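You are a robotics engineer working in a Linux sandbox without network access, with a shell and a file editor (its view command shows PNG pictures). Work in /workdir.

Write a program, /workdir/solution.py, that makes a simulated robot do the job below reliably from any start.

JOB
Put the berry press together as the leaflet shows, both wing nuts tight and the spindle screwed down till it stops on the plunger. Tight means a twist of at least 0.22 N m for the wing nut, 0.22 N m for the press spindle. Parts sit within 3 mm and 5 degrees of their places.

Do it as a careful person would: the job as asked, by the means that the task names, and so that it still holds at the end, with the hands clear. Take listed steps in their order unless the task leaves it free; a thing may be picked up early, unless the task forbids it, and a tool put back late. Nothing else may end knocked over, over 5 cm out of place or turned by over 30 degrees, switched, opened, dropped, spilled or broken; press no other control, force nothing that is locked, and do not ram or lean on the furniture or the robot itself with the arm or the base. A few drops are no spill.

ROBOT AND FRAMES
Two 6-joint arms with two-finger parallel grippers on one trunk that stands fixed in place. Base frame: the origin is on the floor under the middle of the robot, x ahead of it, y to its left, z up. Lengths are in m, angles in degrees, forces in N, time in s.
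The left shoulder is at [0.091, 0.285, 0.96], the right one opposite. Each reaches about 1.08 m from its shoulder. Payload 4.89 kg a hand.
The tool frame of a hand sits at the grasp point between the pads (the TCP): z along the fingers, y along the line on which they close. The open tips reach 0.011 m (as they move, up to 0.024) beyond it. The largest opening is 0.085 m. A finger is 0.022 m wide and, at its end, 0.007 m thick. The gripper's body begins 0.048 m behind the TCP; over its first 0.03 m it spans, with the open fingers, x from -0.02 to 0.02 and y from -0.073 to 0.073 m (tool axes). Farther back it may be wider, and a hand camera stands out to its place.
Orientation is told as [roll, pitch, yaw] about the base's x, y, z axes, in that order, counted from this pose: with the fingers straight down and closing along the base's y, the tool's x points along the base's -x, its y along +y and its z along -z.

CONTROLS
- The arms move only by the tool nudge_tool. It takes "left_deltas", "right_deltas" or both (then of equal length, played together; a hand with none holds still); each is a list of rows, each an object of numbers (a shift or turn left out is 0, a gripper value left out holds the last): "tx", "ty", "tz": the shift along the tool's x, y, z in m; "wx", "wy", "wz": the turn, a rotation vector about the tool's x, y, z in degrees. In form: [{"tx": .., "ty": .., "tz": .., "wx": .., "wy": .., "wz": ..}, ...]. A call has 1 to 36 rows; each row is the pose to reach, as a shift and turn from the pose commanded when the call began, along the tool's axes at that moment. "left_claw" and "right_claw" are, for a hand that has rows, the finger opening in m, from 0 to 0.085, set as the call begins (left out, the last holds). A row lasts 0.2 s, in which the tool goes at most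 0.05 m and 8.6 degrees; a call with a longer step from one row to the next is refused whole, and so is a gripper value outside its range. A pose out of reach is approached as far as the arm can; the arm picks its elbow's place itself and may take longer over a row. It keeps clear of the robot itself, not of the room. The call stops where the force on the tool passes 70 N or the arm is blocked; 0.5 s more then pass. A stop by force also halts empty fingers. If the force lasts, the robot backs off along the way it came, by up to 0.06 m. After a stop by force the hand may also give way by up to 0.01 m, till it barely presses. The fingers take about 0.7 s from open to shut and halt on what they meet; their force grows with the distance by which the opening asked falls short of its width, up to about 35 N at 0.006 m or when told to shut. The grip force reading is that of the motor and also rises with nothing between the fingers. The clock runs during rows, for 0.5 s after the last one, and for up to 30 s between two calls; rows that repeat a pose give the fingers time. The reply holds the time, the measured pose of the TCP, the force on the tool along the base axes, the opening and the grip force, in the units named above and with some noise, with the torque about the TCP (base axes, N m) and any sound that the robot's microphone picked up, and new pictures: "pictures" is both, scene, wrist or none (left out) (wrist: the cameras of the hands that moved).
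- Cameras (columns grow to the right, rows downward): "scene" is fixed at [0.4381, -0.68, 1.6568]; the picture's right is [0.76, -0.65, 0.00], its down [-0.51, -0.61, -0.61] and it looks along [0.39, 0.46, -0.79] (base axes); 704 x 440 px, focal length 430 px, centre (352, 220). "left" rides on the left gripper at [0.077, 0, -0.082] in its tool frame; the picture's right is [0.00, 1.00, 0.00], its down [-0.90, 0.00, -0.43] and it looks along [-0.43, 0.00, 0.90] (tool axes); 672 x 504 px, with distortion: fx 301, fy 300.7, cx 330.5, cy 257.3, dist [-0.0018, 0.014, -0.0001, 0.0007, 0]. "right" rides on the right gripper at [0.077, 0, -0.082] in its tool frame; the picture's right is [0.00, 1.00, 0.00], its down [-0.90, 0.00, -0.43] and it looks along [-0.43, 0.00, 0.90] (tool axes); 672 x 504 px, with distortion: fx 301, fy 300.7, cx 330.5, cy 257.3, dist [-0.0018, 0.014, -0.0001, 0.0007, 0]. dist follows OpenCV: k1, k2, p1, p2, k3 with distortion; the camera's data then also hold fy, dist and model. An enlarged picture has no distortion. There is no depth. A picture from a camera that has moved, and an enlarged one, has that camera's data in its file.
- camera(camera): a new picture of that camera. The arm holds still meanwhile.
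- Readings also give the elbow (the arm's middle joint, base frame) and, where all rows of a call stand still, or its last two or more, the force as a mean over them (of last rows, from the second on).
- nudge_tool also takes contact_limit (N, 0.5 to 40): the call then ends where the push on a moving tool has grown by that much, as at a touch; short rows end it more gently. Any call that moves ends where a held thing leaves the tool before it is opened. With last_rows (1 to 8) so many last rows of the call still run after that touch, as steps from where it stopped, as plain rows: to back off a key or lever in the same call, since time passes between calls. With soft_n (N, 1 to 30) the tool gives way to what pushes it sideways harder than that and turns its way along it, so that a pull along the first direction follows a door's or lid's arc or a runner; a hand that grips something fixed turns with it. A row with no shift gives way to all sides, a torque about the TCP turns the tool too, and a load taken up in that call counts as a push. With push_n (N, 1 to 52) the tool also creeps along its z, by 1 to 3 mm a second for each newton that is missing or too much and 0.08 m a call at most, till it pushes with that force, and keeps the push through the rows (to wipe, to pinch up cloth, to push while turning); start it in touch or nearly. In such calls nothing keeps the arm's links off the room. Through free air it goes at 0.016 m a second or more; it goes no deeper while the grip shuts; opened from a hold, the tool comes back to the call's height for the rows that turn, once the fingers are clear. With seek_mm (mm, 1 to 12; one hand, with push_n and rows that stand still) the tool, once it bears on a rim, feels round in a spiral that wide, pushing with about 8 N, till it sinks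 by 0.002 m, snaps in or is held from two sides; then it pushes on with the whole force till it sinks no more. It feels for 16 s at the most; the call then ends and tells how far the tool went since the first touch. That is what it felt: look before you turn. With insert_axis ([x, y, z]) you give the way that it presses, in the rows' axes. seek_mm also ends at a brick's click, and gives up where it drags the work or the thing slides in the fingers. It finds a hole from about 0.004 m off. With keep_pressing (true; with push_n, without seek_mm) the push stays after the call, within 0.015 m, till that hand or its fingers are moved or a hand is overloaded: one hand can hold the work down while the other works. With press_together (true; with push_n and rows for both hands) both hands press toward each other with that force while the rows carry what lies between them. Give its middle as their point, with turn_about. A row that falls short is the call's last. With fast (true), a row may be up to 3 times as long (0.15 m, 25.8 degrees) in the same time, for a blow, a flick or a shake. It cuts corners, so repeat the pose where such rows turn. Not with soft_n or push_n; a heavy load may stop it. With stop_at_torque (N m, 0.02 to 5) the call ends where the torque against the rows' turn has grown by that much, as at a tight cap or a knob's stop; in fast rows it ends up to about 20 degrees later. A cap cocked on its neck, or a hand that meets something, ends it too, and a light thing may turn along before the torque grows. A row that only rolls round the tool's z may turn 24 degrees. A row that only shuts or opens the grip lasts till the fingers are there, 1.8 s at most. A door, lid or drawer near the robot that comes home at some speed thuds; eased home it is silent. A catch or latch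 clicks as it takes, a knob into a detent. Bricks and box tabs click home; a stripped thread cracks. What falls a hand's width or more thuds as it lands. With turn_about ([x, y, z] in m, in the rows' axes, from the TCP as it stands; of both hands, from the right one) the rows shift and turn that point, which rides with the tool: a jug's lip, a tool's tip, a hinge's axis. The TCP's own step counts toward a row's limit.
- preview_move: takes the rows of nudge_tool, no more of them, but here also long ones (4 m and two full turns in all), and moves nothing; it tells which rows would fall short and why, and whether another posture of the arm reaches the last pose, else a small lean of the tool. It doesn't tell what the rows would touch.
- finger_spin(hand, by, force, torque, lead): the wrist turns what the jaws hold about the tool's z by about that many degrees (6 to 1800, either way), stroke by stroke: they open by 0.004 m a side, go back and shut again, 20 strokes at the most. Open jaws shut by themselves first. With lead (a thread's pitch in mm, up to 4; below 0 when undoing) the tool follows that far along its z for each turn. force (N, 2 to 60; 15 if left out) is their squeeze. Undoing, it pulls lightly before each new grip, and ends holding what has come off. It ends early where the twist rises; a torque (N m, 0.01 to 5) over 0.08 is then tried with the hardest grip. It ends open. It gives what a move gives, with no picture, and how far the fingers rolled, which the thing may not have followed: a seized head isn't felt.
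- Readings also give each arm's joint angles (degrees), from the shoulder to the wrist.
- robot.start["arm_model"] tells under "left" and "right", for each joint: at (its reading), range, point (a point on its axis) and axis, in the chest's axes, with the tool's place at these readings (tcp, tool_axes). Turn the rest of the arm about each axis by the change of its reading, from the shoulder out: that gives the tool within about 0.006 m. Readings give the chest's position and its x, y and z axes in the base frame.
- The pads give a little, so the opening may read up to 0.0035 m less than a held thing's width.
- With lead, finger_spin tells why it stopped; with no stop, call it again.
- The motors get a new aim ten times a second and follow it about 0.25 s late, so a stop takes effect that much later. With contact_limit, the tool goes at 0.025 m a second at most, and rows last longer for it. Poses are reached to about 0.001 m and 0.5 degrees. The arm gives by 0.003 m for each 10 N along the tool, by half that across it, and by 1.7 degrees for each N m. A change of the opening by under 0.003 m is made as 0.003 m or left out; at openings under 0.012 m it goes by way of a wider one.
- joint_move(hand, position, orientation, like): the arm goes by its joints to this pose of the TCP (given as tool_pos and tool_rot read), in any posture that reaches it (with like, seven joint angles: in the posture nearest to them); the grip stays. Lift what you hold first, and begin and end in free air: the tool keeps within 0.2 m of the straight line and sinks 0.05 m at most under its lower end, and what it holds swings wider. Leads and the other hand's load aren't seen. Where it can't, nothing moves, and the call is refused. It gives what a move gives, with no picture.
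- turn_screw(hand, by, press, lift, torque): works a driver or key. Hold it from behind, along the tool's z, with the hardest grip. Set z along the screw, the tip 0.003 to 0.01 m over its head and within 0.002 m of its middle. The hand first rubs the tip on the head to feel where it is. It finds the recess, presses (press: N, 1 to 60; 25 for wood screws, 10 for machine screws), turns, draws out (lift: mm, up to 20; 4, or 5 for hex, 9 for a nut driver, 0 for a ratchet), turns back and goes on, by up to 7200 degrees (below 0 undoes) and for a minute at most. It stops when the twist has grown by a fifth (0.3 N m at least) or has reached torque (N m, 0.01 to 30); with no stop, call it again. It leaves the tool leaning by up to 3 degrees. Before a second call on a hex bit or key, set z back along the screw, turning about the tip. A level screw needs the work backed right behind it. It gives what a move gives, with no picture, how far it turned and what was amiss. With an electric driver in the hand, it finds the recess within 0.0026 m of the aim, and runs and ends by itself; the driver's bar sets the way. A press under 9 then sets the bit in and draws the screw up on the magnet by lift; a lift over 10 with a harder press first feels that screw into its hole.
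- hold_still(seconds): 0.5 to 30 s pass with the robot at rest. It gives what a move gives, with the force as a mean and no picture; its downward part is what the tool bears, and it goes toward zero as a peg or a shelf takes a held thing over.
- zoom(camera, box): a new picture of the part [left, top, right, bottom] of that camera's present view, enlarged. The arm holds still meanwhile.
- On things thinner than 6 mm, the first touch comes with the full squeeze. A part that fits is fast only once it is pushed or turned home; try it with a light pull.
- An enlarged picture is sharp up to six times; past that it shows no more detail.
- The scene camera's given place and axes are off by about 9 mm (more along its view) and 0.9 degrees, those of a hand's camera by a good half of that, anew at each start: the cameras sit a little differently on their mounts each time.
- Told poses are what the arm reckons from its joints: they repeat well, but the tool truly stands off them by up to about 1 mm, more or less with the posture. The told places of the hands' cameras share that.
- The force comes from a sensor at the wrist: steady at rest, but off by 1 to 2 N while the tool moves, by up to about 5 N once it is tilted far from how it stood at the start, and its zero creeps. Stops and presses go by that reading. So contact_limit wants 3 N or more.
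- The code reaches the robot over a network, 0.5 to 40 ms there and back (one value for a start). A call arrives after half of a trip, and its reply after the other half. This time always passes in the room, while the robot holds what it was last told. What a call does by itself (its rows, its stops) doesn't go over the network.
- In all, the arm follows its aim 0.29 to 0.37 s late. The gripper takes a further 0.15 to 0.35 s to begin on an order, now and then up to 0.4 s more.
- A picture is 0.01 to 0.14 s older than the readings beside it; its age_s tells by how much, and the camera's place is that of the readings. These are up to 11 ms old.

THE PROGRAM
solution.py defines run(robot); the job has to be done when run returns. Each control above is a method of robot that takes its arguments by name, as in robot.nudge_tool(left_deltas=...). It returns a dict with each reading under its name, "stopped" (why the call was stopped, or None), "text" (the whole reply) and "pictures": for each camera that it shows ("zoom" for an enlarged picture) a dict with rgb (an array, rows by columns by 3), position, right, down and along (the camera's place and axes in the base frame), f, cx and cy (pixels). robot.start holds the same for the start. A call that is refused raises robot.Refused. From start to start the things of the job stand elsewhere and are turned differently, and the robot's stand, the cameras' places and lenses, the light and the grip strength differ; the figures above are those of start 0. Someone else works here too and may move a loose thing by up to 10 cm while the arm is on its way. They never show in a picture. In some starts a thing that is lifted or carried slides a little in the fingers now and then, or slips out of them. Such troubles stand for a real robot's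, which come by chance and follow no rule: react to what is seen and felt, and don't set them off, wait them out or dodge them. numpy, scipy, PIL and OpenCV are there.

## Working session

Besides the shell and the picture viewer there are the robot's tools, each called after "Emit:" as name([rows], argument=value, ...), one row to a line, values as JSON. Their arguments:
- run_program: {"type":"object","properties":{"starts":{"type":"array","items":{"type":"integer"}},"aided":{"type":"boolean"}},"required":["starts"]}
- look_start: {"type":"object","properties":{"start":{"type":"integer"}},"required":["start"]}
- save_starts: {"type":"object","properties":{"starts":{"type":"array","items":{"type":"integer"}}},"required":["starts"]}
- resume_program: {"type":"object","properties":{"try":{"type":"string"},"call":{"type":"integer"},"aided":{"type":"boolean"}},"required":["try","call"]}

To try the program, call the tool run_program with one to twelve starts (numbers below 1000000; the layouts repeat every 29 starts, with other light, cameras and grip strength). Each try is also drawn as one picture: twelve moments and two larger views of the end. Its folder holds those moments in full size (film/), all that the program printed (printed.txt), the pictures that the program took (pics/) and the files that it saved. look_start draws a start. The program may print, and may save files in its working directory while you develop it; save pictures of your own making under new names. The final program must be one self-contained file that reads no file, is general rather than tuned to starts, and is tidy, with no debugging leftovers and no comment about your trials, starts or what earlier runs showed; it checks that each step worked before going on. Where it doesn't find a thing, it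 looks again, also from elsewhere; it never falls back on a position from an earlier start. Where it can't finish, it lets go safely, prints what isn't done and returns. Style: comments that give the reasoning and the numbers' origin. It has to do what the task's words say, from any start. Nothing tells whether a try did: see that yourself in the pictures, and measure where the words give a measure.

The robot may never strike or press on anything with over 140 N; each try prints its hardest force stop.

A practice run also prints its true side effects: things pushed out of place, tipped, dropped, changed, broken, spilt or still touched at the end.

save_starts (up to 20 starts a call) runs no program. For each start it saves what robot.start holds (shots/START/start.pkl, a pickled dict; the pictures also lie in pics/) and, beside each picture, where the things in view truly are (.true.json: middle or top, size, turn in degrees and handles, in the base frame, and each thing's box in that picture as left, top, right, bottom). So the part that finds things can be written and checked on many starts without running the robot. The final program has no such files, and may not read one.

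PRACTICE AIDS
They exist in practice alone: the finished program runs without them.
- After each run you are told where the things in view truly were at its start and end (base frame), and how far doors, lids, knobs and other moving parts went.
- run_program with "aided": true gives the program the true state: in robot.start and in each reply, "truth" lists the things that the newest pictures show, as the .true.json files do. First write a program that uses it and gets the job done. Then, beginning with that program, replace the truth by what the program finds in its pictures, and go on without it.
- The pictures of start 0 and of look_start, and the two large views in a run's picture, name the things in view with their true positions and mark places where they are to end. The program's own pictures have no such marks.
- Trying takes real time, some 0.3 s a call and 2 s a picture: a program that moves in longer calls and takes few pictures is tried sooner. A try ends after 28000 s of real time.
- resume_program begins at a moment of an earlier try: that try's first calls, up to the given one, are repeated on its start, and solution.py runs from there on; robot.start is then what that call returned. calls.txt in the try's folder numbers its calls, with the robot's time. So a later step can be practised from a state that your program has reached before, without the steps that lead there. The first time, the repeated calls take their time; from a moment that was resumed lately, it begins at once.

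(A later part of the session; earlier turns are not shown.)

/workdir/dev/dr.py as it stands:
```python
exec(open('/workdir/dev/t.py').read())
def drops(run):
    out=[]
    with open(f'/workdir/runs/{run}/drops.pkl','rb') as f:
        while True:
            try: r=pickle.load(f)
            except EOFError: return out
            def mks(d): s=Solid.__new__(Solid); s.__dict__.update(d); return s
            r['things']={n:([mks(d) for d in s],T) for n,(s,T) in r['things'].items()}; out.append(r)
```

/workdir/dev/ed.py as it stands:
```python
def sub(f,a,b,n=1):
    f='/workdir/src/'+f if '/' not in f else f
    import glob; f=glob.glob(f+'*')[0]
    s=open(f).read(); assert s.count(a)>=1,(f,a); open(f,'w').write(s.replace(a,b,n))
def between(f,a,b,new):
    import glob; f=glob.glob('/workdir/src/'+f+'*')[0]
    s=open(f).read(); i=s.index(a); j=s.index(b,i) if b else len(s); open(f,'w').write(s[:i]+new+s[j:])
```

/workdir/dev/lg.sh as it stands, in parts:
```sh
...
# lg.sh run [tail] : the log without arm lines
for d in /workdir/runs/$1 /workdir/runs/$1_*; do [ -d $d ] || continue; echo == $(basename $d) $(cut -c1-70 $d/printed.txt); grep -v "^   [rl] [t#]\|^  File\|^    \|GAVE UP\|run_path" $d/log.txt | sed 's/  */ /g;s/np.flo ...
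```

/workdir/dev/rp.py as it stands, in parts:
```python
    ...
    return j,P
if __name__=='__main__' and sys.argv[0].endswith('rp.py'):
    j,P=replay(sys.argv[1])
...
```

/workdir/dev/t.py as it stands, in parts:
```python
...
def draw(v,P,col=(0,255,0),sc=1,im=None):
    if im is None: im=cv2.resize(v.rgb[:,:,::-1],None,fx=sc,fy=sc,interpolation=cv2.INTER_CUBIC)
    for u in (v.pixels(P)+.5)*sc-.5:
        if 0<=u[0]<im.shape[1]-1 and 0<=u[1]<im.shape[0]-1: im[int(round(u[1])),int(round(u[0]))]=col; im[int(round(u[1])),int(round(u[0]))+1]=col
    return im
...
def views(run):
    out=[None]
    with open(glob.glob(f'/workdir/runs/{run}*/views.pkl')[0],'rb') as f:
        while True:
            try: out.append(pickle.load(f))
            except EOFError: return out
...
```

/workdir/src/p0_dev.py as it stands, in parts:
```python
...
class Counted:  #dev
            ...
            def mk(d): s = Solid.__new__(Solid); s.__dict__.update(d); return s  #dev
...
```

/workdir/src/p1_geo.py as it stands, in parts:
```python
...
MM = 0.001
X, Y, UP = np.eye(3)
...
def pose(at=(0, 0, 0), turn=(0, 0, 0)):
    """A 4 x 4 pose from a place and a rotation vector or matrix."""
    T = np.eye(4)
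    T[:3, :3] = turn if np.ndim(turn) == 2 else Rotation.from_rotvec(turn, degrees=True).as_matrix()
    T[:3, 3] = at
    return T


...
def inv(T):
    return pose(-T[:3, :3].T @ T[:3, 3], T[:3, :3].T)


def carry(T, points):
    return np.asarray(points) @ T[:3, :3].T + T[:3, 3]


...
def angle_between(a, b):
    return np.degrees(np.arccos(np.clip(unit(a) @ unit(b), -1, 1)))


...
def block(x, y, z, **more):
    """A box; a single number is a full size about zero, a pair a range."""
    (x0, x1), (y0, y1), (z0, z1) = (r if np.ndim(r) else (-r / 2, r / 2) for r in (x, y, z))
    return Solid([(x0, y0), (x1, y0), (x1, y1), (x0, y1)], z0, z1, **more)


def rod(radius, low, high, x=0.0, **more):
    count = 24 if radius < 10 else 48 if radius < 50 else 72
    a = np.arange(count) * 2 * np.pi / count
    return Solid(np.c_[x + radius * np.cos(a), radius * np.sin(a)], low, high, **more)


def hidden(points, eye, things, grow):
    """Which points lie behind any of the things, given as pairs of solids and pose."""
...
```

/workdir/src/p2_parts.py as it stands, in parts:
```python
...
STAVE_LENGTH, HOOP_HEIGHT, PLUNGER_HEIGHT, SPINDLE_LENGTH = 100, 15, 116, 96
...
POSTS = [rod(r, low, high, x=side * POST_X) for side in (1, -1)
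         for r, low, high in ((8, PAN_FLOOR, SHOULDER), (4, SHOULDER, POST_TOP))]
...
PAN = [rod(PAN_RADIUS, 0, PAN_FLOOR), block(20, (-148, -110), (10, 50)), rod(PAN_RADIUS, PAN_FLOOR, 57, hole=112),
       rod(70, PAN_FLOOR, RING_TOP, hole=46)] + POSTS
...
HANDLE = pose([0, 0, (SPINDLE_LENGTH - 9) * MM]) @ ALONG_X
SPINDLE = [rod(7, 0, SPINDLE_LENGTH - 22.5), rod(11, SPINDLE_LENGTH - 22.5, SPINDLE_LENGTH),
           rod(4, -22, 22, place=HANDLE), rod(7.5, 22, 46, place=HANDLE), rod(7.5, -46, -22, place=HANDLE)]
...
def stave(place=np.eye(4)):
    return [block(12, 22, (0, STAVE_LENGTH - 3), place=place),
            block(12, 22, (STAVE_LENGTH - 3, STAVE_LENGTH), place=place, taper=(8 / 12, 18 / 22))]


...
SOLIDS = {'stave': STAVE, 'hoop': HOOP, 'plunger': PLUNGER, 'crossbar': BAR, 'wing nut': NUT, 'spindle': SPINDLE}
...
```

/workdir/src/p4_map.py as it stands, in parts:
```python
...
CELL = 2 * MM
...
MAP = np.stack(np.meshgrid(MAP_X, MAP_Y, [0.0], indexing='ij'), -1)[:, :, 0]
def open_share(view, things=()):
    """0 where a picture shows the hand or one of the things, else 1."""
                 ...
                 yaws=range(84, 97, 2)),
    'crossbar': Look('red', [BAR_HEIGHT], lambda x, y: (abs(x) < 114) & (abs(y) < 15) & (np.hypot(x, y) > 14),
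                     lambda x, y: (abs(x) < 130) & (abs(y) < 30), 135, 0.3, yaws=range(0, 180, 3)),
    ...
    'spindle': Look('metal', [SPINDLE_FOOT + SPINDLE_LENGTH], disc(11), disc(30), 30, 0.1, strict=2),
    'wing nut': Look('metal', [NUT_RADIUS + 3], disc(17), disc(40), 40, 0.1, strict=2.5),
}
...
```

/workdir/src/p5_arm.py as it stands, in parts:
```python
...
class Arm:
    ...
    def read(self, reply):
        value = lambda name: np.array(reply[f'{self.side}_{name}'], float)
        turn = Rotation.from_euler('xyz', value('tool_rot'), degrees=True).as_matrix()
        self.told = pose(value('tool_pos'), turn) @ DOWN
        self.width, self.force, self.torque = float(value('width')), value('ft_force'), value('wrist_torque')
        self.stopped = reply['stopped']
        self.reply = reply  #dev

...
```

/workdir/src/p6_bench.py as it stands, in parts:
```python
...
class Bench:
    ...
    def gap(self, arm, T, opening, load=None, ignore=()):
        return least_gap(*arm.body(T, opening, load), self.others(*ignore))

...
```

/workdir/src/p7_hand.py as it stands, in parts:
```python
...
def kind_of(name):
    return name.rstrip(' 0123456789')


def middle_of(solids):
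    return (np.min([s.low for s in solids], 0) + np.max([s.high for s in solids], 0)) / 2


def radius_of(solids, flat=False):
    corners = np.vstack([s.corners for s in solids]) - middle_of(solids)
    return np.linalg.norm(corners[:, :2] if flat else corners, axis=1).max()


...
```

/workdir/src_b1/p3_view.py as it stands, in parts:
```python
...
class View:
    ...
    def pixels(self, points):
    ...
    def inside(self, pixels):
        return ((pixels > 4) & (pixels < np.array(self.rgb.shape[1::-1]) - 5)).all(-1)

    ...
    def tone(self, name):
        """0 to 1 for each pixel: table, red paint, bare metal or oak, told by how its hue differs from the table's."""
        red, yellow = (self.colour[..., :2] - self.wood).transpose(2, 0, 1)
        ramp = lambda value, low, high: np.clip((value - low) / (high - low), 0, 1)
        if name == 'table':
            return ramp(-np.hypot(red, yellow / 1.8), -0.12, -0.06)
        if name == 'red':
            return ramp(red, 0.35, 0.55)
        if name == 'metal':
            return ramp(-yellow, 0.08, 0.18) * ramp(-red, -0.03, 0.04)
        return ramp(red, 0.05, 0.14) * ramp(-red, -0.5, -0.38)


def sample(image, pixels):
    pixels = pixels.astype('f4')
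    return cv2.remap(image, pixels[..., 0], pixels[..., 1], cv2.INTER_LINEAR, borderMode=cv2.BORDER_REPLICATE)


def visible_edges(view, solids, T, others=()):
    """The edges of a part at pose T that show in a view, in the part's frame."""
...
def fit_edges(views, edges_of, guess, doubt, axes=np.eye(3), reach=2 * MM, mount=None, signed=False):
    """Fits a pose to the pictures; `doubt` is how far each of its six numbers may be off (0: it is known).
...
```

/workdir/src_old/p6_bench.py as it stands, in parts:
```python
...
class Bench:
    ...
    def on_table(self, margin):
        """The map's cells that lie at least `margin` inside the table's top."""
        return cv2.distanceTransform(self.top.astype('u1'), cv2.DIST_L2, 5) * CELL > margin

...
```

View /workdir/v/a.png

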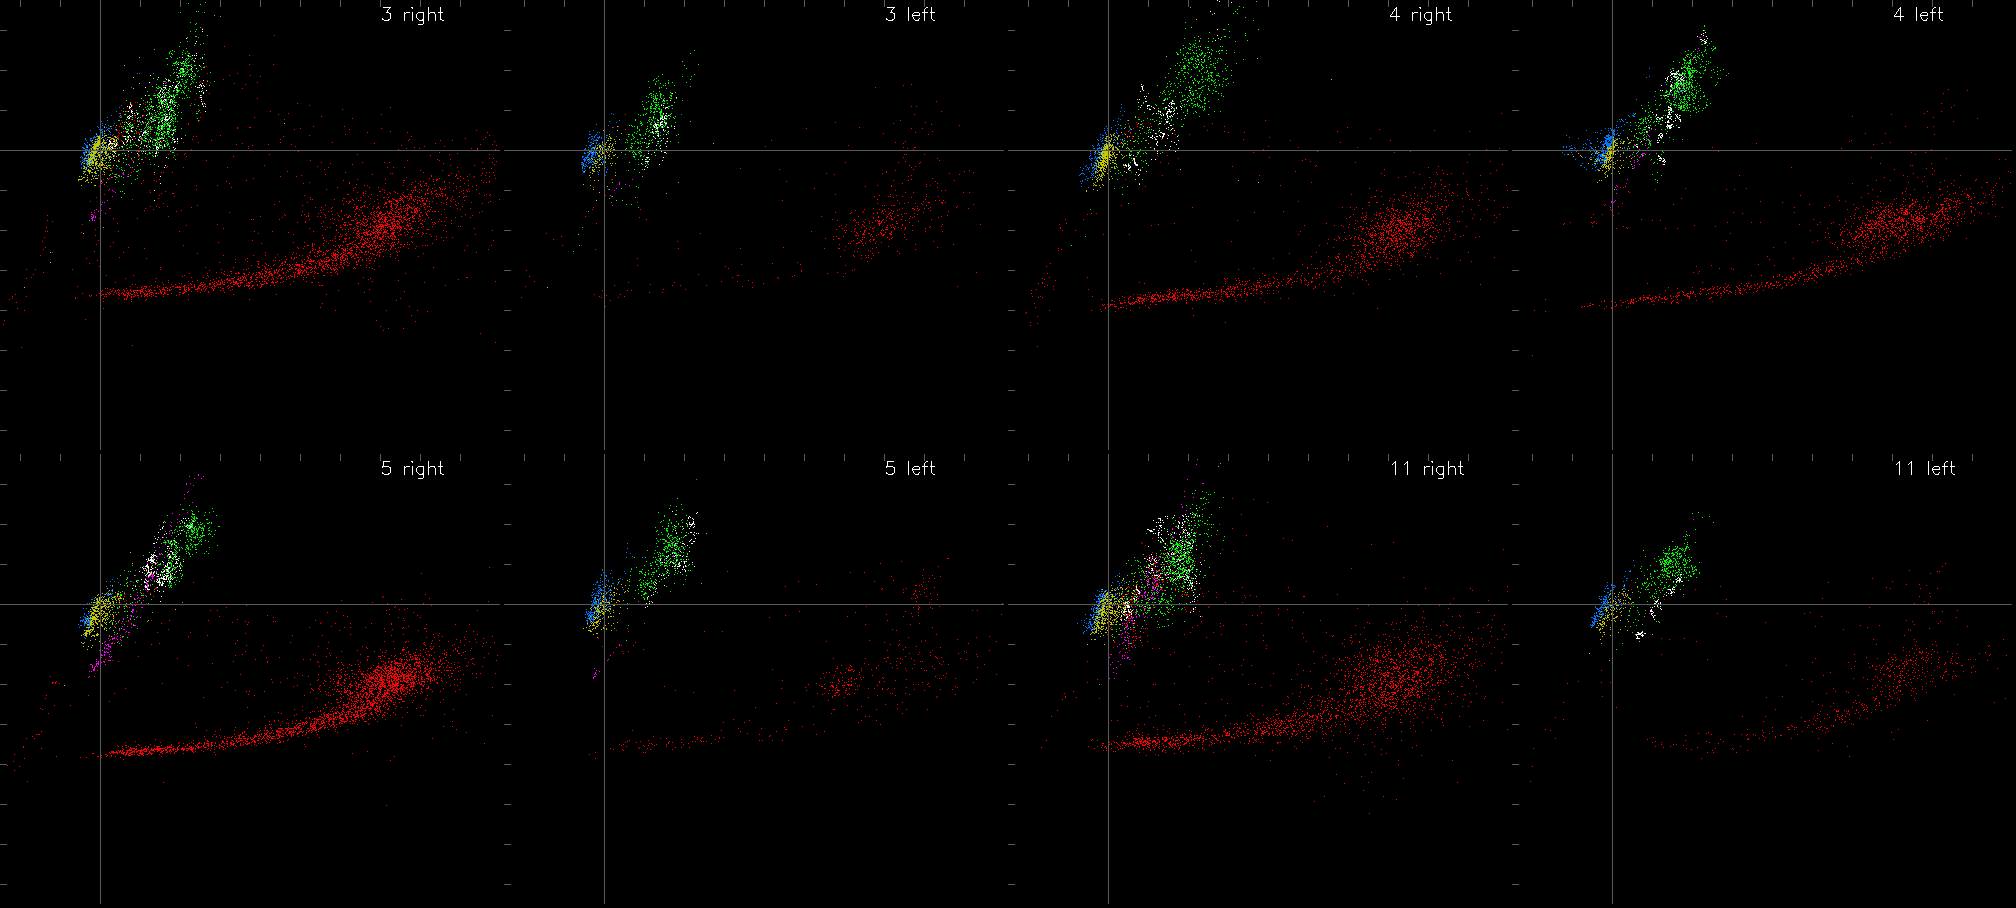

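```bash
cd /workdir; rm -rf src_b2; cp -r src src_b2; cat > /tmp/e.py <<'E'
exec(open('/workdir/dev/ed.py').read())
sub('p3',"""        return ramp(red, 0.05, 0.14) * ramp(-red, -0.5, -0.38)
""","""        return ramp(red - 0.3 * yellow, 0.025, 0.075) * ramp(yellow, -0.27, -0.17) * ramp(yellow / 2 - red, -0.3, -0.2)
""")
sub('p2',"""    return [block(12, 22, (0, STAVE_LENGTH - 3), place=place),
            block(12, 22, (STAVE_LENGTH - 3, STAVE_LENGTH), place=place, taper=(8 / 12, 18 / 22))]
""","""    \"\"\"Both ends are chamfered by 2 mm, the foot over a greater length than the head.\"\"\"
    return [block(8, 18, (0, 5), place=place, taper=(12 / 8, 22 / 18)), block(12, 22, (5, STAVE_LENGTH - 3), place=place),
            block(12, 22, (STAVE_LENGTH - 3, STAVE_LENGTH), place=place, taper=(8 / 12, 18 / 22))]
""")
sub('p2',"SPINDLE = [rod(7, 0, SPINDLE_LENGTH - 22.5), rod(11, SPINDLE_LENGTH - 22.5, SPINDLE_LENGTH),","SPINDLE = [rod(5.5, 0, 35), rod(7, 35, SPINDLE_LENGTH - 22.5), rod(11, SPINDLE_LENGTH - 22.5, SPINDLE_LENGTH),")
open('/workdir/src/p4_map.py','a').write('''
# ------------------------------------------------------------------------------------------------ fallen parts

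TONES = {'stave': ['oak'], 'hoop': ['metal', 'oak'], 'plunger': ['oak', 'metal'], 'crossbar': ['red', 'oak'],
         'wing nut': ['metal'], 'spindle': ['metal', 'oak']}


def cell_of(points):
    """The map's cell under each point, as a pair of indices."""
    cells = np.clip(((points - MAP[0, 0]) / CELL).round().astype(int)[..., :2], 0, np.array(MAP.shape[:2]) - 1)
    return cells[..., 0], cells[..., 1]


def filling(solids, count):
    """So many points spread through some solids."""
    low, high = np.min([s.low for s in solids], 0), np.max([s.high for s in solids], 0)
    points = np.random.default_rng(0).uniform(low, high, (100 * count, 3))
    return points[np.min([s.gap(points) for s in solids if not s.bore], 0) < -0.5 * MM][:count]


def evidence(views, tones, grid, on_table, table, things, alike):
    """For each point of a grid, how strongly the pictures speak for (up to 1) or against a part of these tones there.

    The tone is no news where it may belong to one of the things `alike` or to the floor; another tone says nothing
    against a point that is hidden.
    """
    points = grid.reshape(-1, 3)
    shown, news = [], []
    for view in views:
        at = view.pixels(points).reshape(len(grid), -1, 2)
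        tone = cv2.medianBlur(np.max([view.tone(name) for name in tones], 0).astype('f4'), 5)
        behind = view.eye + (points - view.eye) * ((view.eye[2] - table) / (view.eye[2] - points[:, 2:]))
        shown.append(np.where(view.inside(at), sample(np.maximum(tone, 1 - open_share(view)), at), 1).ravel())
        news.append((view.inside(at) * sample(tone * open_share(view, alike), at)).ravel() * on_table[cell_of(behind)])
    score = np.full(len(points), -1.0, 'f4')
    likely = np.flatnonzero(np.sum(news, 0) > 0.5)
    votes = [np.where(hidden(points[likely], view.eye, things, 0), 0, new[likely] - 1.5 * (1 - tone[likely]))
             for view, tone, new in zip(views, shown, news)]
    score[likely] = np.maximum(np.mean(votes, 0), -1)
    return score.reshape(grid.shape[:3])


def likely_poses(solids, grid, score, count):
    """Unlike poses at which a part fills the best of the grid: random ones, each bettered by ever smaller steps."""
    random, cell = np.random.default_rng(0), grid[1, 0, 0, 0] - grid[0, 0, 0, 0]
    middle = middle_of(solids)
    body, size = filling(solids, 120) - middle, radius_of(solids)
    score = np.pad(score, 1, constant_values=-1)

    def merit(turns, places, body=body):
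        points = places[:, None] + body @ turns.transpose(0, 2, 1)
        cells = np.clip(((points - grid[0, 0, 0]) / cell + 1.5).astype(int), 0, np.array(score.shape) - 1)
        # Seen from above, a part seems to reach higher than it does; so of two equal poses the lower one wins.
        return score[cells[..., 0], cells[..., 1], cells[..., 2]].mean(1) - 2 * (places[:, 2] - grid[0, 0, 0, 2])

    chances = np.maximum(score[1:-1, 1:-1, 1:-1].ravel(), 0) ** 2 + 1e-12
    turns = Rotation.from_quat(random.normal(size=(60000, 4))).as_matrix()
    places = grid.reshape(-1, 3)[random.choice(len(chances), len(turns), p=chances / chances.sum())]
    places = places - np.einsum('nij,nj->ni', turns, random.choice(body, len(turns)))
    best = merit(turns, places, body[:30]).argsort()[-400:]
    turns, places = turns[best], places[best]
    merits = merit(turns, places)
    for step in np.geomspace(size / 4, cell / 4, 250):
        jog = Rotation.from_rotvec(random.normal(0, 1.5 * step / size, places.shape) * random.random((400, 1))).as_matrix()
        tried = turns @ jog, places + random.normal(0, step, places.shape) * random.random((400, 1))
        new = merit(*tried)
        better = new > merits
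        turns[better], places[better], merits[better] = tried[0][better], tried[1][better], new[better]
    found = []
    for k in merits.argsort()[::-1]:
        T = pose(places[k] - turns[k] @ middle, turns[k])
        if len(found) < count and all(abs(carry(T, body + middle) - carry(S, body + middle)).max() > size / 6 for _, S in found):
            found.append((merits[k], T))
    return found

''')
E
python /tmp/e.py
cat > dev/f1.py <<'E'
exec(open('/workdir/dev/dr.py').read())
def lattice(low,high,cell): return np.stack(np.meshgrid(*(np.arange(a,b,cell) for a,b in zip(low,high)),indexing='ij'),-1)
def setup(r):
    th=dict(r['things']); kind=kind_of(r['name'])
    alike=[t for n,t in th.items() if kind_of(n) not in ('table','rack','block','pan')]+[(PAN if kind=='crossbar' else POSTS,th['pan'][1])]
    return th,kind,alike
def stage(V,r,low,high,cell,count):
    th,kind,alike=setup(r); g=lattice(low,high,cell)
    s=evidence(V,TONES[kind],g,r['top'],r['table'],[t for n,t in th.items() if n!='table'],alike)
    return likely_poses(SOLIDS[kind],g,s,count),s
if __name__=='__main__' and sys.argv[0].endswith('f1.py'):
  for s in sys.argv[1:]:
    run=f'027_start{s}'; P=views(run); ims=[]
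    for i,r in enumerate(drops(run)):
        t0=time.time(); V=[mk(P[n]) for n in r['wide']]; kind=kind_of(r['name']); S=SOLIDS[kind]; c=np.r_[carry(r['G'],middle_of(S))[:2],r['table']]
        F,sc=stage(V,r,c+[-.22,-.22,.002],c+[.22,.22,.22],4*MM if kind!='wing nut' else 3*MM,5)
        print(s,i,r['name'],'%.1fs'%(time.time()-t0),r.get('truth',{}).get('centre'),[(round(float(m),2),(carry(T,middle_of(S))*1000).round()) for m,T in F[:3]],flush=True)
        v=V[2]; im=draw(v,carry(F[0][1],visible_edges(v,S,F[0][1])[0])); im=cv2.resize(im[:380],None,fx=.6,fy=.6,interpolation=cv2.INTER_AREA); cv2.putText(im,f"{s}:{i} {r['name']}",(4,16),0,.5,(0,255,255),2); ims.append(im)
    while len(ims)%5: ims.append(ims[0]*0)
    cv2.imwrite(f'/workdir/v/d{s}.png',vs([hs(ims[i:i+5]) for i in range(0,len(ims),5)]))
E
export OMP_NUM_THREADS=1; (python dev/f1.py 3 4 > /tmp/o1 2>&1 & python dev/f1.py 5 11 >/tmp/o2 2>&1; wait); cat /tmp/o1 /tmp/o2 | sed 's/array//g'; python -c "
import cv2,numpy as np
cv2.imwrite('/workdir/v/a.png',np.vstack([cv2.imread(f'/workdir/v/d{s}.png') for s in (3,4,5,11)]))"
```

```text
3 0 wing nut 0 8.6s None [(0.52, ([ 719., -105.,  790.])), (0.49, ([ 718., -103.,  790.])), (0.49, ([ 719., -100.,  791.]))]
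3 1 wing nut 1 8.4s None [(0.88, ([737., 104., 751.])), (0.86, ([738., 105., 753.])), (0.86, ([736., 100., 752.]))]
3 2 stave 4 3.0s [0.701, -0.142, 0.83] [(0.28, ([ 700., -143.,  837.])), (0.28, ([ 700., -142.,  835.])), (0.28, ([ 700., -144.,  836.]))]
3 3 stave 6 3.6s [0.89, -0.266, 0.79] [(0.82, ([ 889., -267.,  792.])), (0.8, ([ 891., -267.,  789.])), (0.79, ([ 892., -268.,  791.]))]
3 4 stave 5 2.8s [0.807, 0.101, 0.778] [(0.61, ([809., 103., 775.])), (0.61, ([807., 101., 775.])), (0.6, ([806., 102., 776.]))]
3 5 stave 7 3.1s [0.829, -0.092, 0.791] [(0.05, ([832., -97., 774.])), (0.05, ([834., -91., 775.])), (0.05, ([835., -93., 778.]))]
3 6 spindle 5.7s None [(0.52, ([822., -78., 762.])), (0.51, ([817., -73., 761.])), (0.49, ([812., -71., 760.]))]
3 7 plunger 4.7s [0.783, -0.501, 0.772] [(0.16, ([ 800., -520.,  768.])), (0.16, ([ 795., -514.,  768.])), (0.16, ([ 797., -516.,  769.]))]
3 8 hoop 6.9s [0.689, -0.275, 0.786] [(0.87, ([ 687., -280.,  789.])), (0.86, ([ 685., -279.,  788.])), (0.86, ([ 685., -280.,  789.]))]
3 9 crossbar 5.5s [0.974, -0.32, 0.753] [(0.86, ([ 966., -319.,  753.])), (0.83, ([ 971., -316.,  753.])), (0.83, ([ 970., -320.,  756.]))]
4 0 wing nut 0 4.5s None [(0.67, ([698., -27., 792.])), (0.63, ([696., -28., 792.])), (0.62, ([697., -28., 794.]))]
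4 1 wing nut 1 4.6s None [(0.55, ([614.,  22., 756.])), (0.54, ([611.,  21., 752.])), (0.54, ([613.,  23., 757.]))]
4 2 stave 6 5.2s [0.807, -0.301, 0.746] [(0.8, ([ 809., -295.,  750.])), (0.8, ([ 810., -297.,  752.])), (0.8, ([ 809., -296.,  753.]))]
4 3 stave 4 4.9s [0.835, 0.021, 0.751] [(0.84, ([837.,  19., 752.])), (0.83, ([838.,  18., 756.])), (0.83, ([838.,  18., 754.]))]
4 4 stave 7 4.7s [0.692, 0.233, 0.816] [(0.73, ([693., 233., 813.])), (0.72, ([691., 235., 812.])), (0.72, ([690., 233., 813.]))]
4 5 stave 5 4.7s [0.675, 0.043, 0.775] [(0.63, ([672.,  51., 777.])), (0.62, ([672.,  51., 778.])), (0.61, ([671.,  51., 779.]))]
4 6 spindle 6.8s None [(0.31, ([ 776., -255.,  789.])), (0.28, ([ 779., -234.,  762.])), (0.28, ([ 780., -230.,  769.]))]
4 7 hoop 12.4s [0.714, -0.357, 0.747] [(0.94, ([ 717., -359.,  753.])), (0.94, ([ 715., -358.,  754.])), (0.94, ([ 717., -360.,  753.]))]
4 8 crossbar 6.0s [0.817, -0.32, 0.765] [(0.66, ([ 829., -334.,  751.])), (0.64, ([ 832., -301.,  757.])), (0.64, ([ 833., -324.,  756.]))]
5 0 wing nut 0 6.1s None [(0.3, ([ 743., -234.,  791.])), (0.29, ([ 743., -234.,  790.])), (0.29, ([ 744., -231.,  791.]))]
5 1 stave 4 4.5s [1.013, -0.274, 0.746] [(0.7, ([1011., -275.,  749.])), (0.7, ([1011., -276.,  750.])), (0.7, ([1009., -277.,  750.]))]
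5 2 stave 6 5.1s [0.888, -0.467, 0.79] [(0.79, ([ 889., -467.,  789.])), (0.79, ([ 887., -466.,  787.])), (0.78, ([ 888., -466.,  789.]))]
5 3 stave 5 6.1s [0.793, 0.057, 0.79] [(0.84, ([792.,  58., 789.])), (0.84, ([792.,  58., 788.])), (0.84, ([790.,  57., 790.]))]
5 4 stave 7 4.2s [0.855, -0.402, 0.746] [(0.81, ([ 854., -405.,  750.])), (0.81, ([ 854., -405.,  751.])), (0.8, ([ 852., -405.,  750.]))]
5 5 spindle 9.9s None [(0.62, ([ 838., -511.,  751.])), (0.61, ([ 840., -512.,  749.])), (0.48, ([ 833., -543.,  789.]))]
5 6 plunger 11.7s [1.028, -0.392, 0.772] [(0.61, ([1027., -393.,  766.])), (0.6, ([1026., -396.,  765.])), (0.59, ([1025., -394.,  768.]))]
5 7 crossbar 5.4s [0.919, -0.593, 0.755] [(0.52, ([ 932., -663.,  755.])), (0.52, ([ 939., -654.,  755.])), (0.52, ([ 919., -619.,  752.]))]
11 0 wing nut 0 4.2s None [(0.44, ([ 721., -100.,  795.])), (0.44, ([ 726., -100.,  790.])), (0.43, ([722., -99., 789.]))]
11 1 wing nut 1 10.9s None [(0.83, ([1004., -386.,  750.])), (0.81, ([1001., -386.,  752.])), (0.81, ([1002., -385.,  753.]))]
11 2 stave 4 4.7s [0.891, -0.155, 0.83] [(0.72, ([ 890., -153.,  832.])), (0.72, ([ 890., -153.,  830.])), (0.71, ([ 889., -153.,  827.]))]
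11 3 stave 6 3.6s [0.95, -0.185, 0.78] [(0.88, ([ 949., -185.,  779.])), (0.88, ([ 950., -185.,  780.])), (0.88, ([ 952., -185.,  776.]))]
11 4 stave 5 7.1s [0.817, 0.075, 0.746] [(0.99, ([818.,  75., 745.])), (0.99, ([819.,  74., 746.])), (0.99, ([818.,  74., 745.]))]
11 5 stave 7 4.6s [0.724, -0.204, 0.786] [(0.49, ([ 720., -206.,  789.])), (0.48, ([ 718., -204.,  791.])), (0.46, ([ 720., -207.,  788.]))]
11 6 spindle 7.1s None [(0.25, ([ 784., -373.,  791.])), (0.24, ([ 785., -373.,  789.])), (0.22, ([ 784., -374.,  799.]))]
11 7 plunger 11.7s [0.838, -0.46, 0.806] [(0.7, ([ 836., -459.,  797.])), (0.7, ([ 841., -462.,  800.])), (0.7, ([ 843., -465.,  798.]))]
11 8 crossbar 4.7s [0.807, 0.091, 0.759] [(0.41, ([813.,  79., 780.])), (0.36, ([809.,  65., 768.])), (0.36, ([806.,  82., 774.]))]
```

View /workdir/v/a.png

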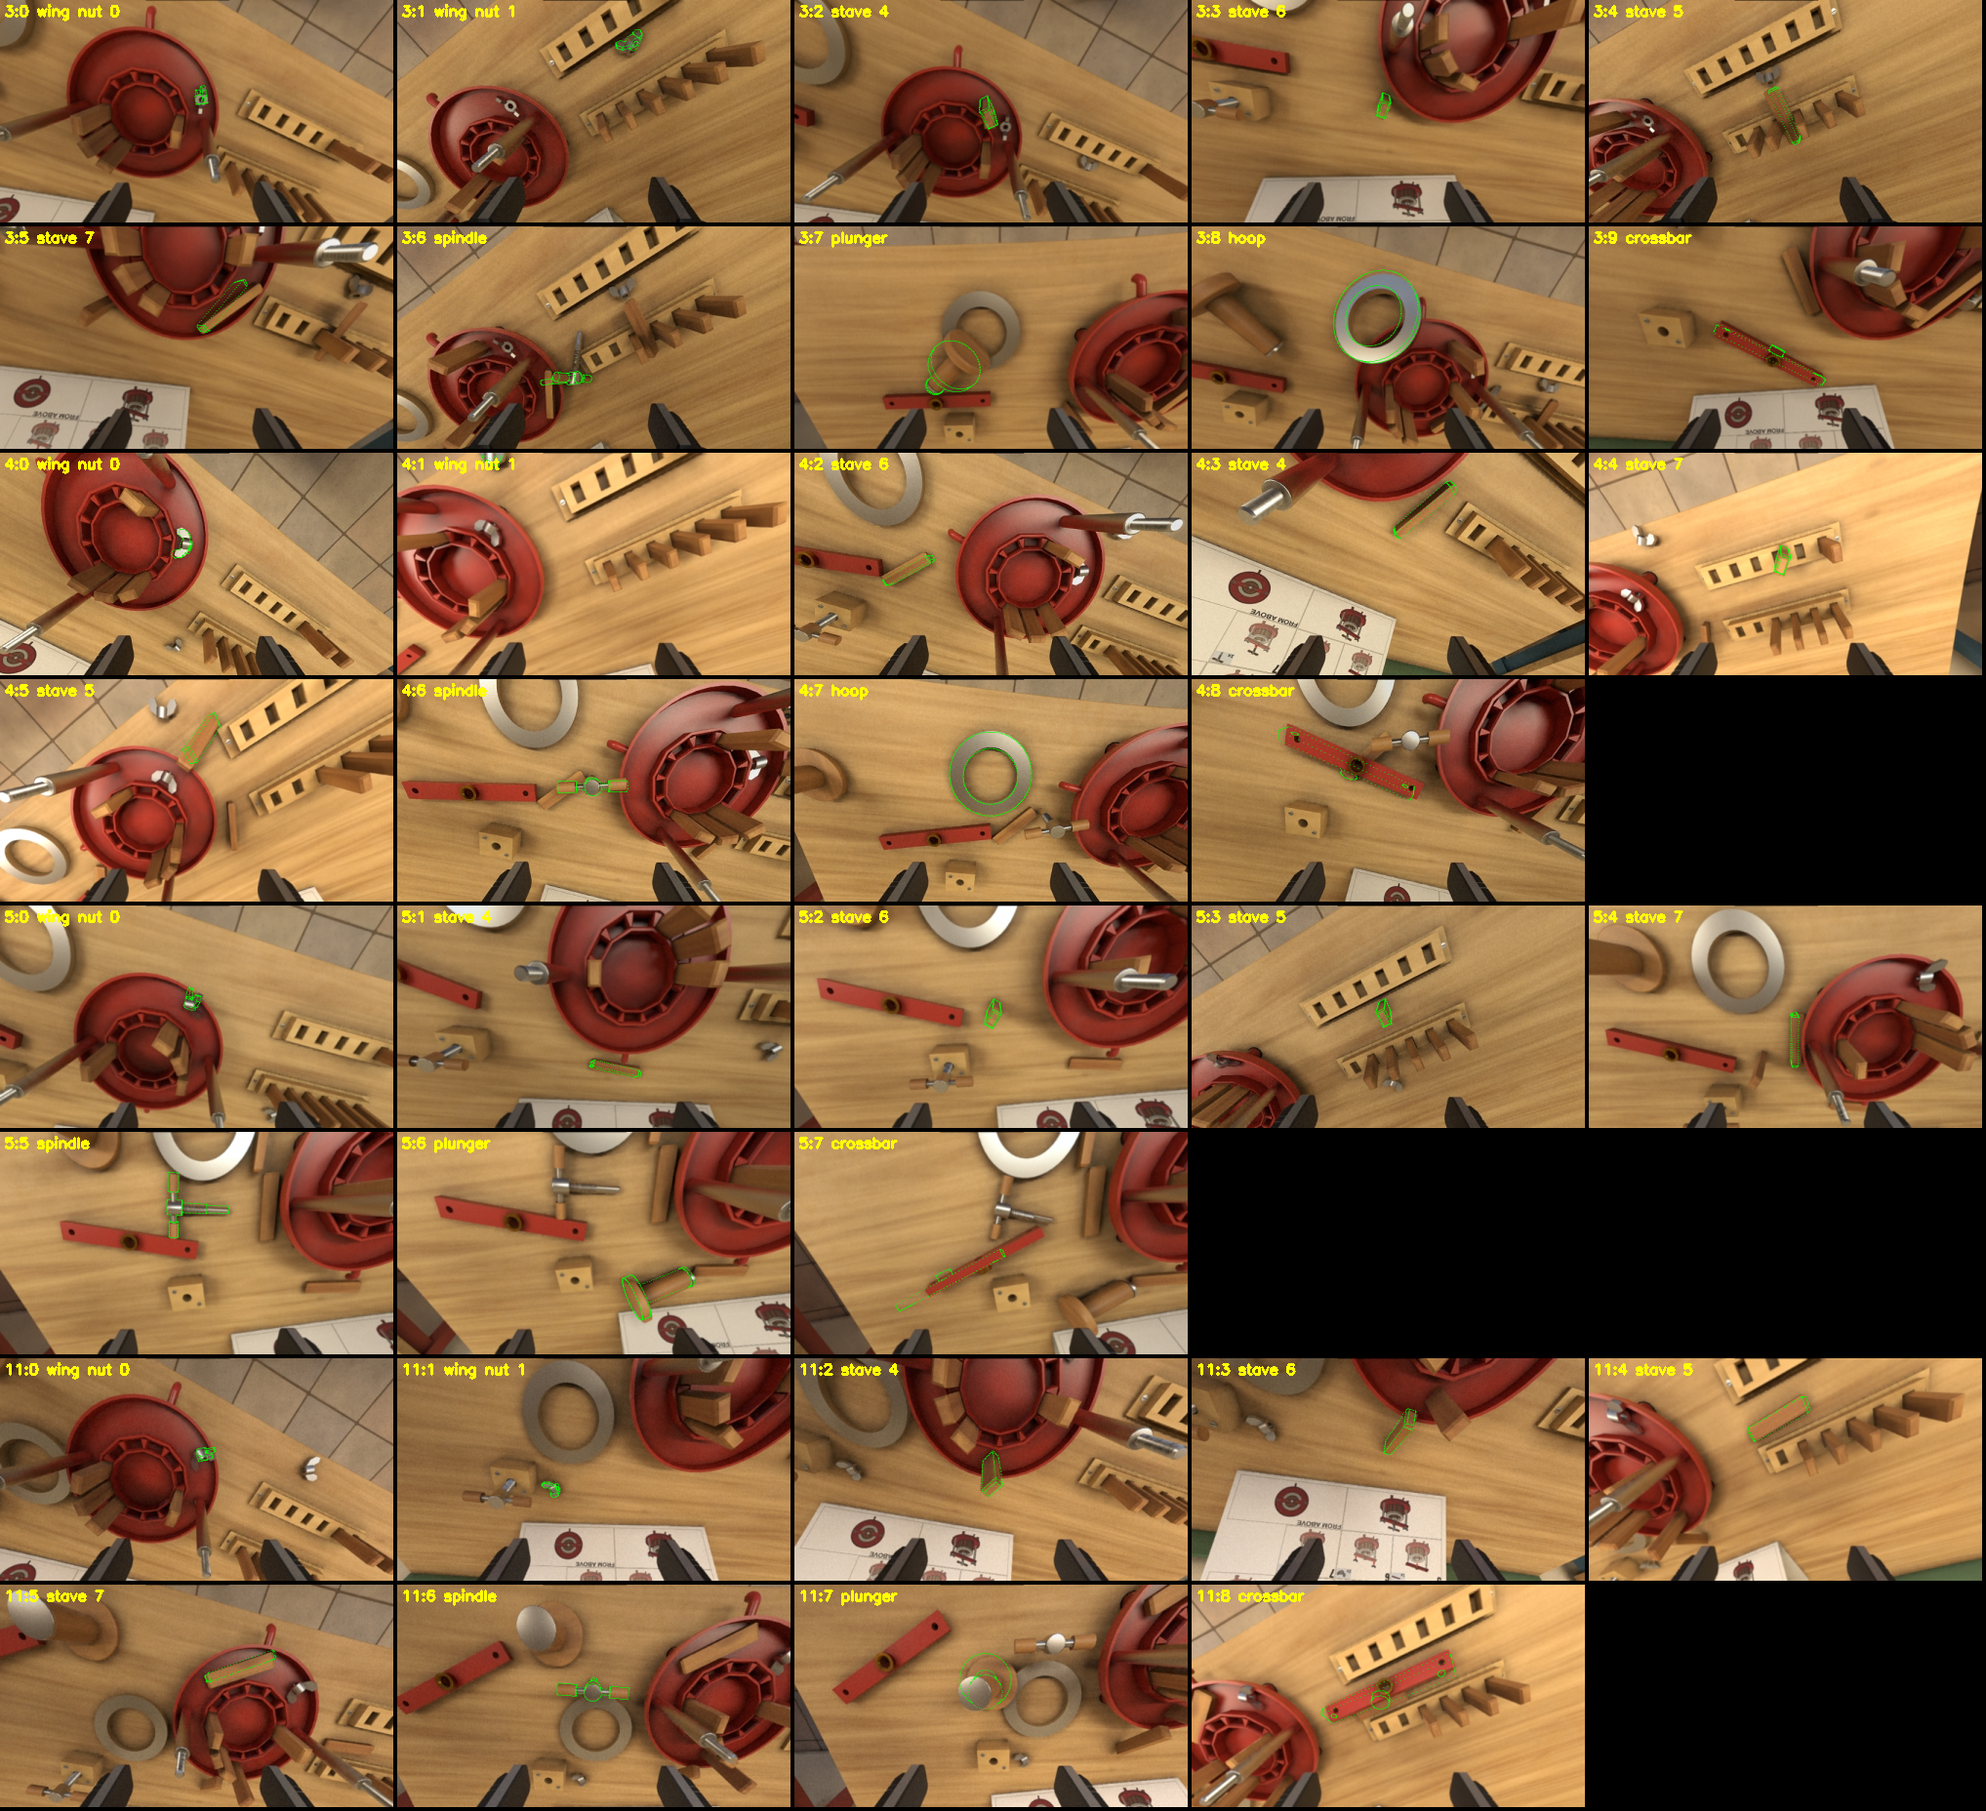

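```bash
cd /workdir; cat > /tmp/e.py <<'E'
exec(open('/workdir/dev/ed.py').read())
between('p4',"def evidence(","def likely_poses(",'''def lattice(low, high, cell):
    return np.stack(np.meshgrid(*(np.arange(a, b, cell) for a, b in zip(low, high)), indexing='ij'), -1)


def evidence(views, tones, grid, on_table, table, things, alike):
    """For each point of a grid, how strongly the pictures speak for (up to 1) or against a part of these tones there.

    The tone is no news where it may belong to one of the things `alike` or to the floor; another tone says nothing
    against a point that is hidden.
    """
    points = grid.reshape(-1, 3)
    shown, news = [], []
    for view in views:
        at = view.pixels(points).reshape(len(grid), -1, 2)
        tone = cv2.medianBlur(np.max([view.tone(name) for name in tones], 0).astype('f4'), 5)
        behind = view.eye + (points - view.eye) * ((view.eye[2] - table) / (view.eye[2] - points[:, 2:]))
        shown.append(np.where(view.inside(at), sample(np.maximum(tone, 1 - open_share(view)), at), 1).ravel())
        news.append((view.inside(at) * sample(tone * open_share(view, alike), at)).ravel() * on_table[cell_of(behind)])
    score = np.full(len(points), -1.0, 'f4')
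    likely = np.flatnonzero(np.sum(news, 0) + 0.15 * np.sum(shown, 0) > 0.14 * len(views))
    votes = [np.where(hidden(points[likely], view.eye, things, 0), 0, new[likely] - 1.5 * (1 - tone[likely]))
             for view, tone, new in zip(views, shown, news)]
    taken = np.any([solid.gap(carry(inv(T), points[likely])) < -MM for solids, T in things for solid in solids if not solid.bore], 0)
    score[likely] = np.where(taken, -1, np.maximum(np.mean(votes, 0), -1))
    return score.reshape(grid.shape[:3])


''')
E
python /tmp/e.py
cat > dev/f2.py <<'E'
exec(open('/workdir/dev/dr.py').read())
def setup(r):
    th=dict(r['things']); kind=kind_of(r['name'])
    alike=[t for n,t in th.items() if kind_of(n) not in ('table','rack','block','pan')]+[(PAN if kind=='crossbar' else POSTS,th['pan'][1])]
    return th,kind,alike
def stage(V,r,low,high,cell,count):
    th,kind,alike=setup(r); g=lattice(low,high,cell)
    s=evidence(V,TONES[kind],g,r['top'],r['table'],[t for n,t in th.items() if n not in ('table','leaflet')],alike)
    return likely_poses(SOLIDS[kind],g,s,count)
if sys.argv[0].endswith('f2.py'):
  for s in sys.argv[1:]:
    run=f'027_start{s}'; P=views(run); ims=[]; out=[]
    for i,r in enumerate(drops(run)):
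        t0=time.time(); V=[mk(P[n]) for n in r['wide']]; kind=kind_of(r['name']); S=SOLIDS[kind]; c=np.r_[carry(r['G'],middle_of(S))[:2],r['table']]
        F=stage(V,r,c+[-.22,-.22,.002],c+[.22,.22,.22],4*MM,1); c=carry(F[0][1],middle_of(S)); R=radius_of(S)+.02
        V=[mk(P[n]) for n in r['close']]; t1=time.time()
        F=stage(V,r,np.maximum(c-R,[0,-9,r['table']+.001]),c+R,R/35,16); t2=time.time()
        th=r['things']; ball=lattice(c-R,c+R,R/4).reshape(-1,3)
        near={v:[t for n,t in th.items() if n not in ('table','leaflet') and hidden(ball,v.eye,[t],3*MM).any()] for v in V}
        m=middle_of(S); C=pose(m); e=lambda v,T:(lambda p,t:(p-m,t))(*visible_edges(v,S,T@inv(C),near[v]))
        res=[]
        for k,(mer,T) in enumerate(F):
            T,q,_=fit_edges(V,e,T@C,[4*MM]*3+[10]*3,reach=4*MM); T,q,_=fit_edges(V,e,T,[2*MM]*3+[5]*3,reach=2*MM); res.append((q,k,T@inv(C)))
        res.sort(key=lambda a:-a[0]); T=res[0][2]; out.append((T,c))
        print(s,i,r['name'],'%.0f %.0f %.0fs'%(t1-t0,t2-t1,time.time()-t2),r.get('truth',{}).get('centre'),r.get('truth',{}).get('tilt'),(carry(T,m)*1000).round(),round(angle_between(T[:3,2],UP)),[(round(q,2),k) for q,k,_ in res[:6]],flush=True)
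        v=V[2] if len(V)>2 else V[0]; im=draw(v,carry(T,visible_edges(v,S,T)[0])); im=cv2.resize(im,None,fx=.6,fy=.6,interpolation=cv2.INTER_AREA); cv2.putText(im,f"{s}:{i} {r['name']}",(4,16),0,.5,(0,255,255),2); ims.append(im)
    while len(ims)%5: ims.append(ims[0]*0)
    cv2.imwrite(f'/workdir/v/d{s}.png',vs([hs(ims[i:i+5]) for i in range(0,len(ims),5)])); pickle.dump(out,open(f'/workdir/v/f{s}.pkl','wb'))
E
export OMP_NUM_THREADS=1; (timeout 570 python dev/f2.py 3 4 > /tmp/o1 2>&1 & timeout 570 python dev/f2.py 5 11 >/tmp/o2 2>&1; wait); cat /tmp/o1 /tmp/o2 | sed 's/array//g;s/np.float64//g'
```

```text
3 0 wing nut 0 27 9 3s None None [ 723. -102.  793.] 1 [((0.6), 1), ((0.6), 5), ((0.6), 3), ((0.59), 0), ((0.54), 10), ((0.53), 4)]
3 1 wing nut 1 23 5 2s None None [739. 102. 751.] 114 [((0.6), 10), ((0.58), 8), ((0.55), 11), ((0.54), 15), ((0.53), 5), ((0.53), 14)]
3 2 stave 4 8 8 3s [0.701, -0.142, 0.83] 1 [ 701. -142.  832.] 1 [((0.8), 3), ((0.79), 0), ((0.73), 1), ((0.72), 2), ((0.61), 6), ((0.54), 10)]
3 3 stave 6 9 12 3s [0.89, -0.266, 0.79] 0 [ 890. -267.  791.] 0 [((0.82), 3), ((0.81), 1), ((0.81), 0), ((0.75), 8), ((0.74), 5), ((0.74), 7)]
3 4 stave 5 9 14 3s [0.807, 0.101, 0.778] 90 [806. 100. 779.] 91 [((0.79), 2), ((0.79), 5), ((0.61), 11), ((0.59), 4), ((0.58), 14), ((0.56), 12)]
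3 5 stave 7 10 40 0s [0.829, -0.092, 0.791] 90 [772. 109. 750.] 87 [(0.0, 0), (0.0, 1), (0.0, 2), (0.0, 3), (0.0, 4), (0.0, 5)]
3 6 spindle 29 7 5s None None [800. -22. 765.] 69 [((0.75), 15), ((0.75), 1), ((0.75), 10), ((0.74), 7), ((0.74), 0), ((0.68), 9)]
3 7 plunger 24 8 4s [0.783, -0.501, 0.772] 103 [ 799. -510.  768.] 104 [((0.32), 15), ((0.31), 3), ((0.31), 1), ((0.3), 10), ((0.3), 4), ((0.3), 11)]
3 8 hoop 29 16 6s [0.689, -0.275, 0.786] 35 [ 689. -275.  787.] 35 [((0.88), 10), ((0.88), 5), ((0.88), 11), ((0.88), 13), ((0.88), 2), ((0.88), 0)]
3 9 crossbar 10 5 4s [0.974, -0.32, 0.753] 0 [ 975. -320.  743.] 180 [((0.72), 5), ((0.69), 7), ((0.62), 2), ((0.55), 3), ((0.54), 12), ((0.44), 8)]
4 0 wing nut 0 22 17 3s None None [695. -27. 789.] 90 [((0.71), 10), ((0.69), 8), ((0.69), 7), ((0.68), 1), ((0.68), 0), ((0.68), 13)]
4 1 wing nut 1 23 23 2s None None [617.  25. 761.] 82 [((0.6), 2), ((0.59), 6), ((0.59), 4), ((0.56), 13), ((0.55), 9), ((0.54), 7)]
4 2 stave 6 10 9 3s [0.807, -0.301, 0.746] 90 [ 809. -303.  747.] 90 [((0.6), 9), ((0.56), 13), ((0.46), 0), ((0.45), 8), ((0.44), 15), ((0.43), 10)]
4 3 stave 4 9 11 3s [0.835, 0.021, 0.751] 90 [835.  21. 751.] 90 [((0.8), 5), ((0.8), 0), ((0.8), 9), ((0.8), 6), ((0.8), 2), ((0.76), 4)]
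4 4 stave 7 10 16 2s [0.692, 0.233, 0.816] 0 [692. 233. 816.] 180 [((0.79), 0), ((0.78), 2), ((0.55), 1), ((0.47), 11), ((0.44), 4), ((0.42), 6)]
4 5 stave 5 8 13 3s [0.675, 0.043, 0.775] 129 [675.  43. 775.] 129 [((0.75), 7), ((0.58), 5), ((0.44), 3), ((0.41), 10), ((0.35), 0), ((0.33), 11)]
5 0 wing nut 0 31 10 2s None None [ 747. -228.  791.] 82 [((0.49), 6), ((0.48), 2), ((0.46), 14), ((0.46), 4), ((0.45), 12), ((0.45), 15)]
5 1 stave 4 7 9 3s [1.013, -0.274, 0.746] 90 [1012. -273.  746.] 90 [((0.56), 3), ((0.55), 12), ((0.48), 6), ((0.47), 11), ((0.46), 8), ((0.34), 15)]
5 2 stave 6 10 16 3s [0.888, -0.467, 0.79] 0 [ 887. -466.  790.] 0 [((0.62), 5), ((0.61), 0), ((0.56), 4), ((0.55), 3), ((0.47), 12), ((0.46), 2)]
5 3 stave 5 10 19 2s [0.793, 0.057, 0.79] 0 [793.  57. 790.] 0 [((0.89), 3), ((0.88), 1), ((0.88), 2), ((0.79), 0), ((0.63), 5), ((0.6), 10)]
5 4 stave 7 10 8 3s [0.855, -0.402, 0.746] 90 [ 854. -402.  747.] 91 [((0.56), 14), ((0.54), 9), ((0.53), 5), ((0.48), 3), ((0.43), 1), ((0.42), 15)]
5 5 spindle 33 10 4s None None [ 841. -511.  749.] 86 [((0.68), 0), ((0.67), 1), ((0.67), 2), ((0.67), 4), ((0.65), 3), ((0.62), 8)]
5 6 plunger 29 16 4s [1.028, -0.392, 0.772] 103 [1027. -391.  771.] 103 [((0.58), 6), ((0.57), 9), ((0.57), 8), ((0.57), 10), ((0.57), 14), ((0.57), 11)]
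5 7 crossbar 8 4 2s [0.919, -0.593, 0.755] 90 [ 919. -591.  753.] 89 [((0.6), 8), ((0.46), 5), ((0.43), 2), ((0.43), 7), ((0.4), 15), ((0.39), 0)]
11 0 wing nut 0 34 15 3s None None [ 730. -102.  790.] 79 [((0.74), 1), ((0.56), 3), ((0.56), 6), ((0.55), 2), ((0.54), 4), ((0.53), 0)]
11 1 wing nut 1 27 5 2s None None [1002. -385.  749.] 88 [((0.88), 4), ((0.87), 3), ((0.87), 6), ((0.87), 0), ((0.87), 1), ((0.59), 13)]
11 2 stave 4 10 14 3s [0.891, -0.155, 0.83] 0 [ 891. -154.  830.] 0 [((0.9), 0), ((0.9), 2), ((0.9), 8), ((0.81), 3), ((0.8), 1), ((0.53), 12)]
11 3 stave 6 11 11 3s [0.95, -0.185, 0.78] 48 [ 950. -184.  780.] 48 [((0.78), 1), ((0.78), 12), ((0.72), 0), ((0.61), 5), ((0.57), 4), ((0.53), 13)]
11 4 stave 5 10 16 3s [0.817, 0.075, 0.746] 90 [817.  75. 746.] 90 [((0.69), 3), ((0.69), 8), ((0.69), 2), ((0.69), 9), ((0.69), 1), ((0.69), 4)]
11 5 stave 7 11 9 3s [0.724, -0.204, 0.786] 90 [ 723. -204.  789.] 90 [((0.47), 6), ((0.47), 5), ((0.45), 4), ((0.45), 12), ((0.44), 1), ((0.44), 11)]
11 6 spindle 35 11 4s None None [ 785. -374.  789.] 0 [((0.78), 6), ((0.78), 1), ((0.78), 0), ((0.78), 5), ((0.68), 8), ((0.57), 15)]
11 7 plunger 30 11 4s [0.838, -0.46, 0.806] 12 [ 838. -458.  805.] 12 [((0.73), 2), ((0.73), 15), ((0.73), 6), ((0.73), 5), ((0.73), 4), ((0.55), 0)]
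11 8 crossbar 9 6 4s [0.807, 0.091, 0.759] 28 [813.  92. 758.] 151 [((0.46), 9), ((0.42), 3), ((0.35), 0), ((0.33), 8), ((0.32), 15), ((0.32), 4)]
```

```bash
cd /workdir; cat /tmp/o1 | tail -4 | sed 's/array//g;s/np.float64//g'; pgrep -af python; ls -la v/*.pkl; sed -n '/fallen parts/,$p' src/p4_map.py | head -5
```

```text
4 2 stave 6 10 9 3s [0.807, -0.301, 0.746] 90 [ 809. -303.  747.] 90 [((0.6), 9), ((0.56), 13), ((0.46), 0), ((0.45), 8), ((0.44), 15), ((0.43), 10)]
4 3 stave 4 9 11 3s [0.835, 0.021, 0.751] 90 [835.  21. 751.] 90 [((0.8), 5), ((0.8), 0), ((0.8), 9), ((0.8), 6), ((0.8), 2), ((0.76), 4)]
4 4 stave 7 10 16 2s [0.692, 0.233, 0.816] 0 [692. 233. 816.] 180 [((0.79), 0), ((0.78), 2), ((0.55), 1), ((0.47), 11), ((0.44), 4), ((0.42), 6)]
4 5 stave 5 8 13 3s [0.675, 0.043, 0.775] 129 [675.  43. 775.] 129 [((0.75), 7), ((0.58), 5), ((0.44), 3), ((0.41), 10), ((0.35), 0), ((0.33), 11)]
-rw-r--r-- 1 agent agent 2066 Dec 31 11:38 v/f11.pkl
-rw-r--r-- 1 agent agent 2282 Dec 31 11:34 v/f3.pkl
-rw-r--r-- 1 agent agent 1850 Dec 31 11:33 v/f5.pkl
# ------------------------------------------------------------------------------------------------ fallen parts

TONES = {'stave': ['oak'], 'hoop': ['metal', 'oak'], 'plunger': ['oak', 'metal'], 'crossbar': ['red', 'oak'],
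         'wing nut': ['metal'], 'spindle': ['metal', 'oak']}
```

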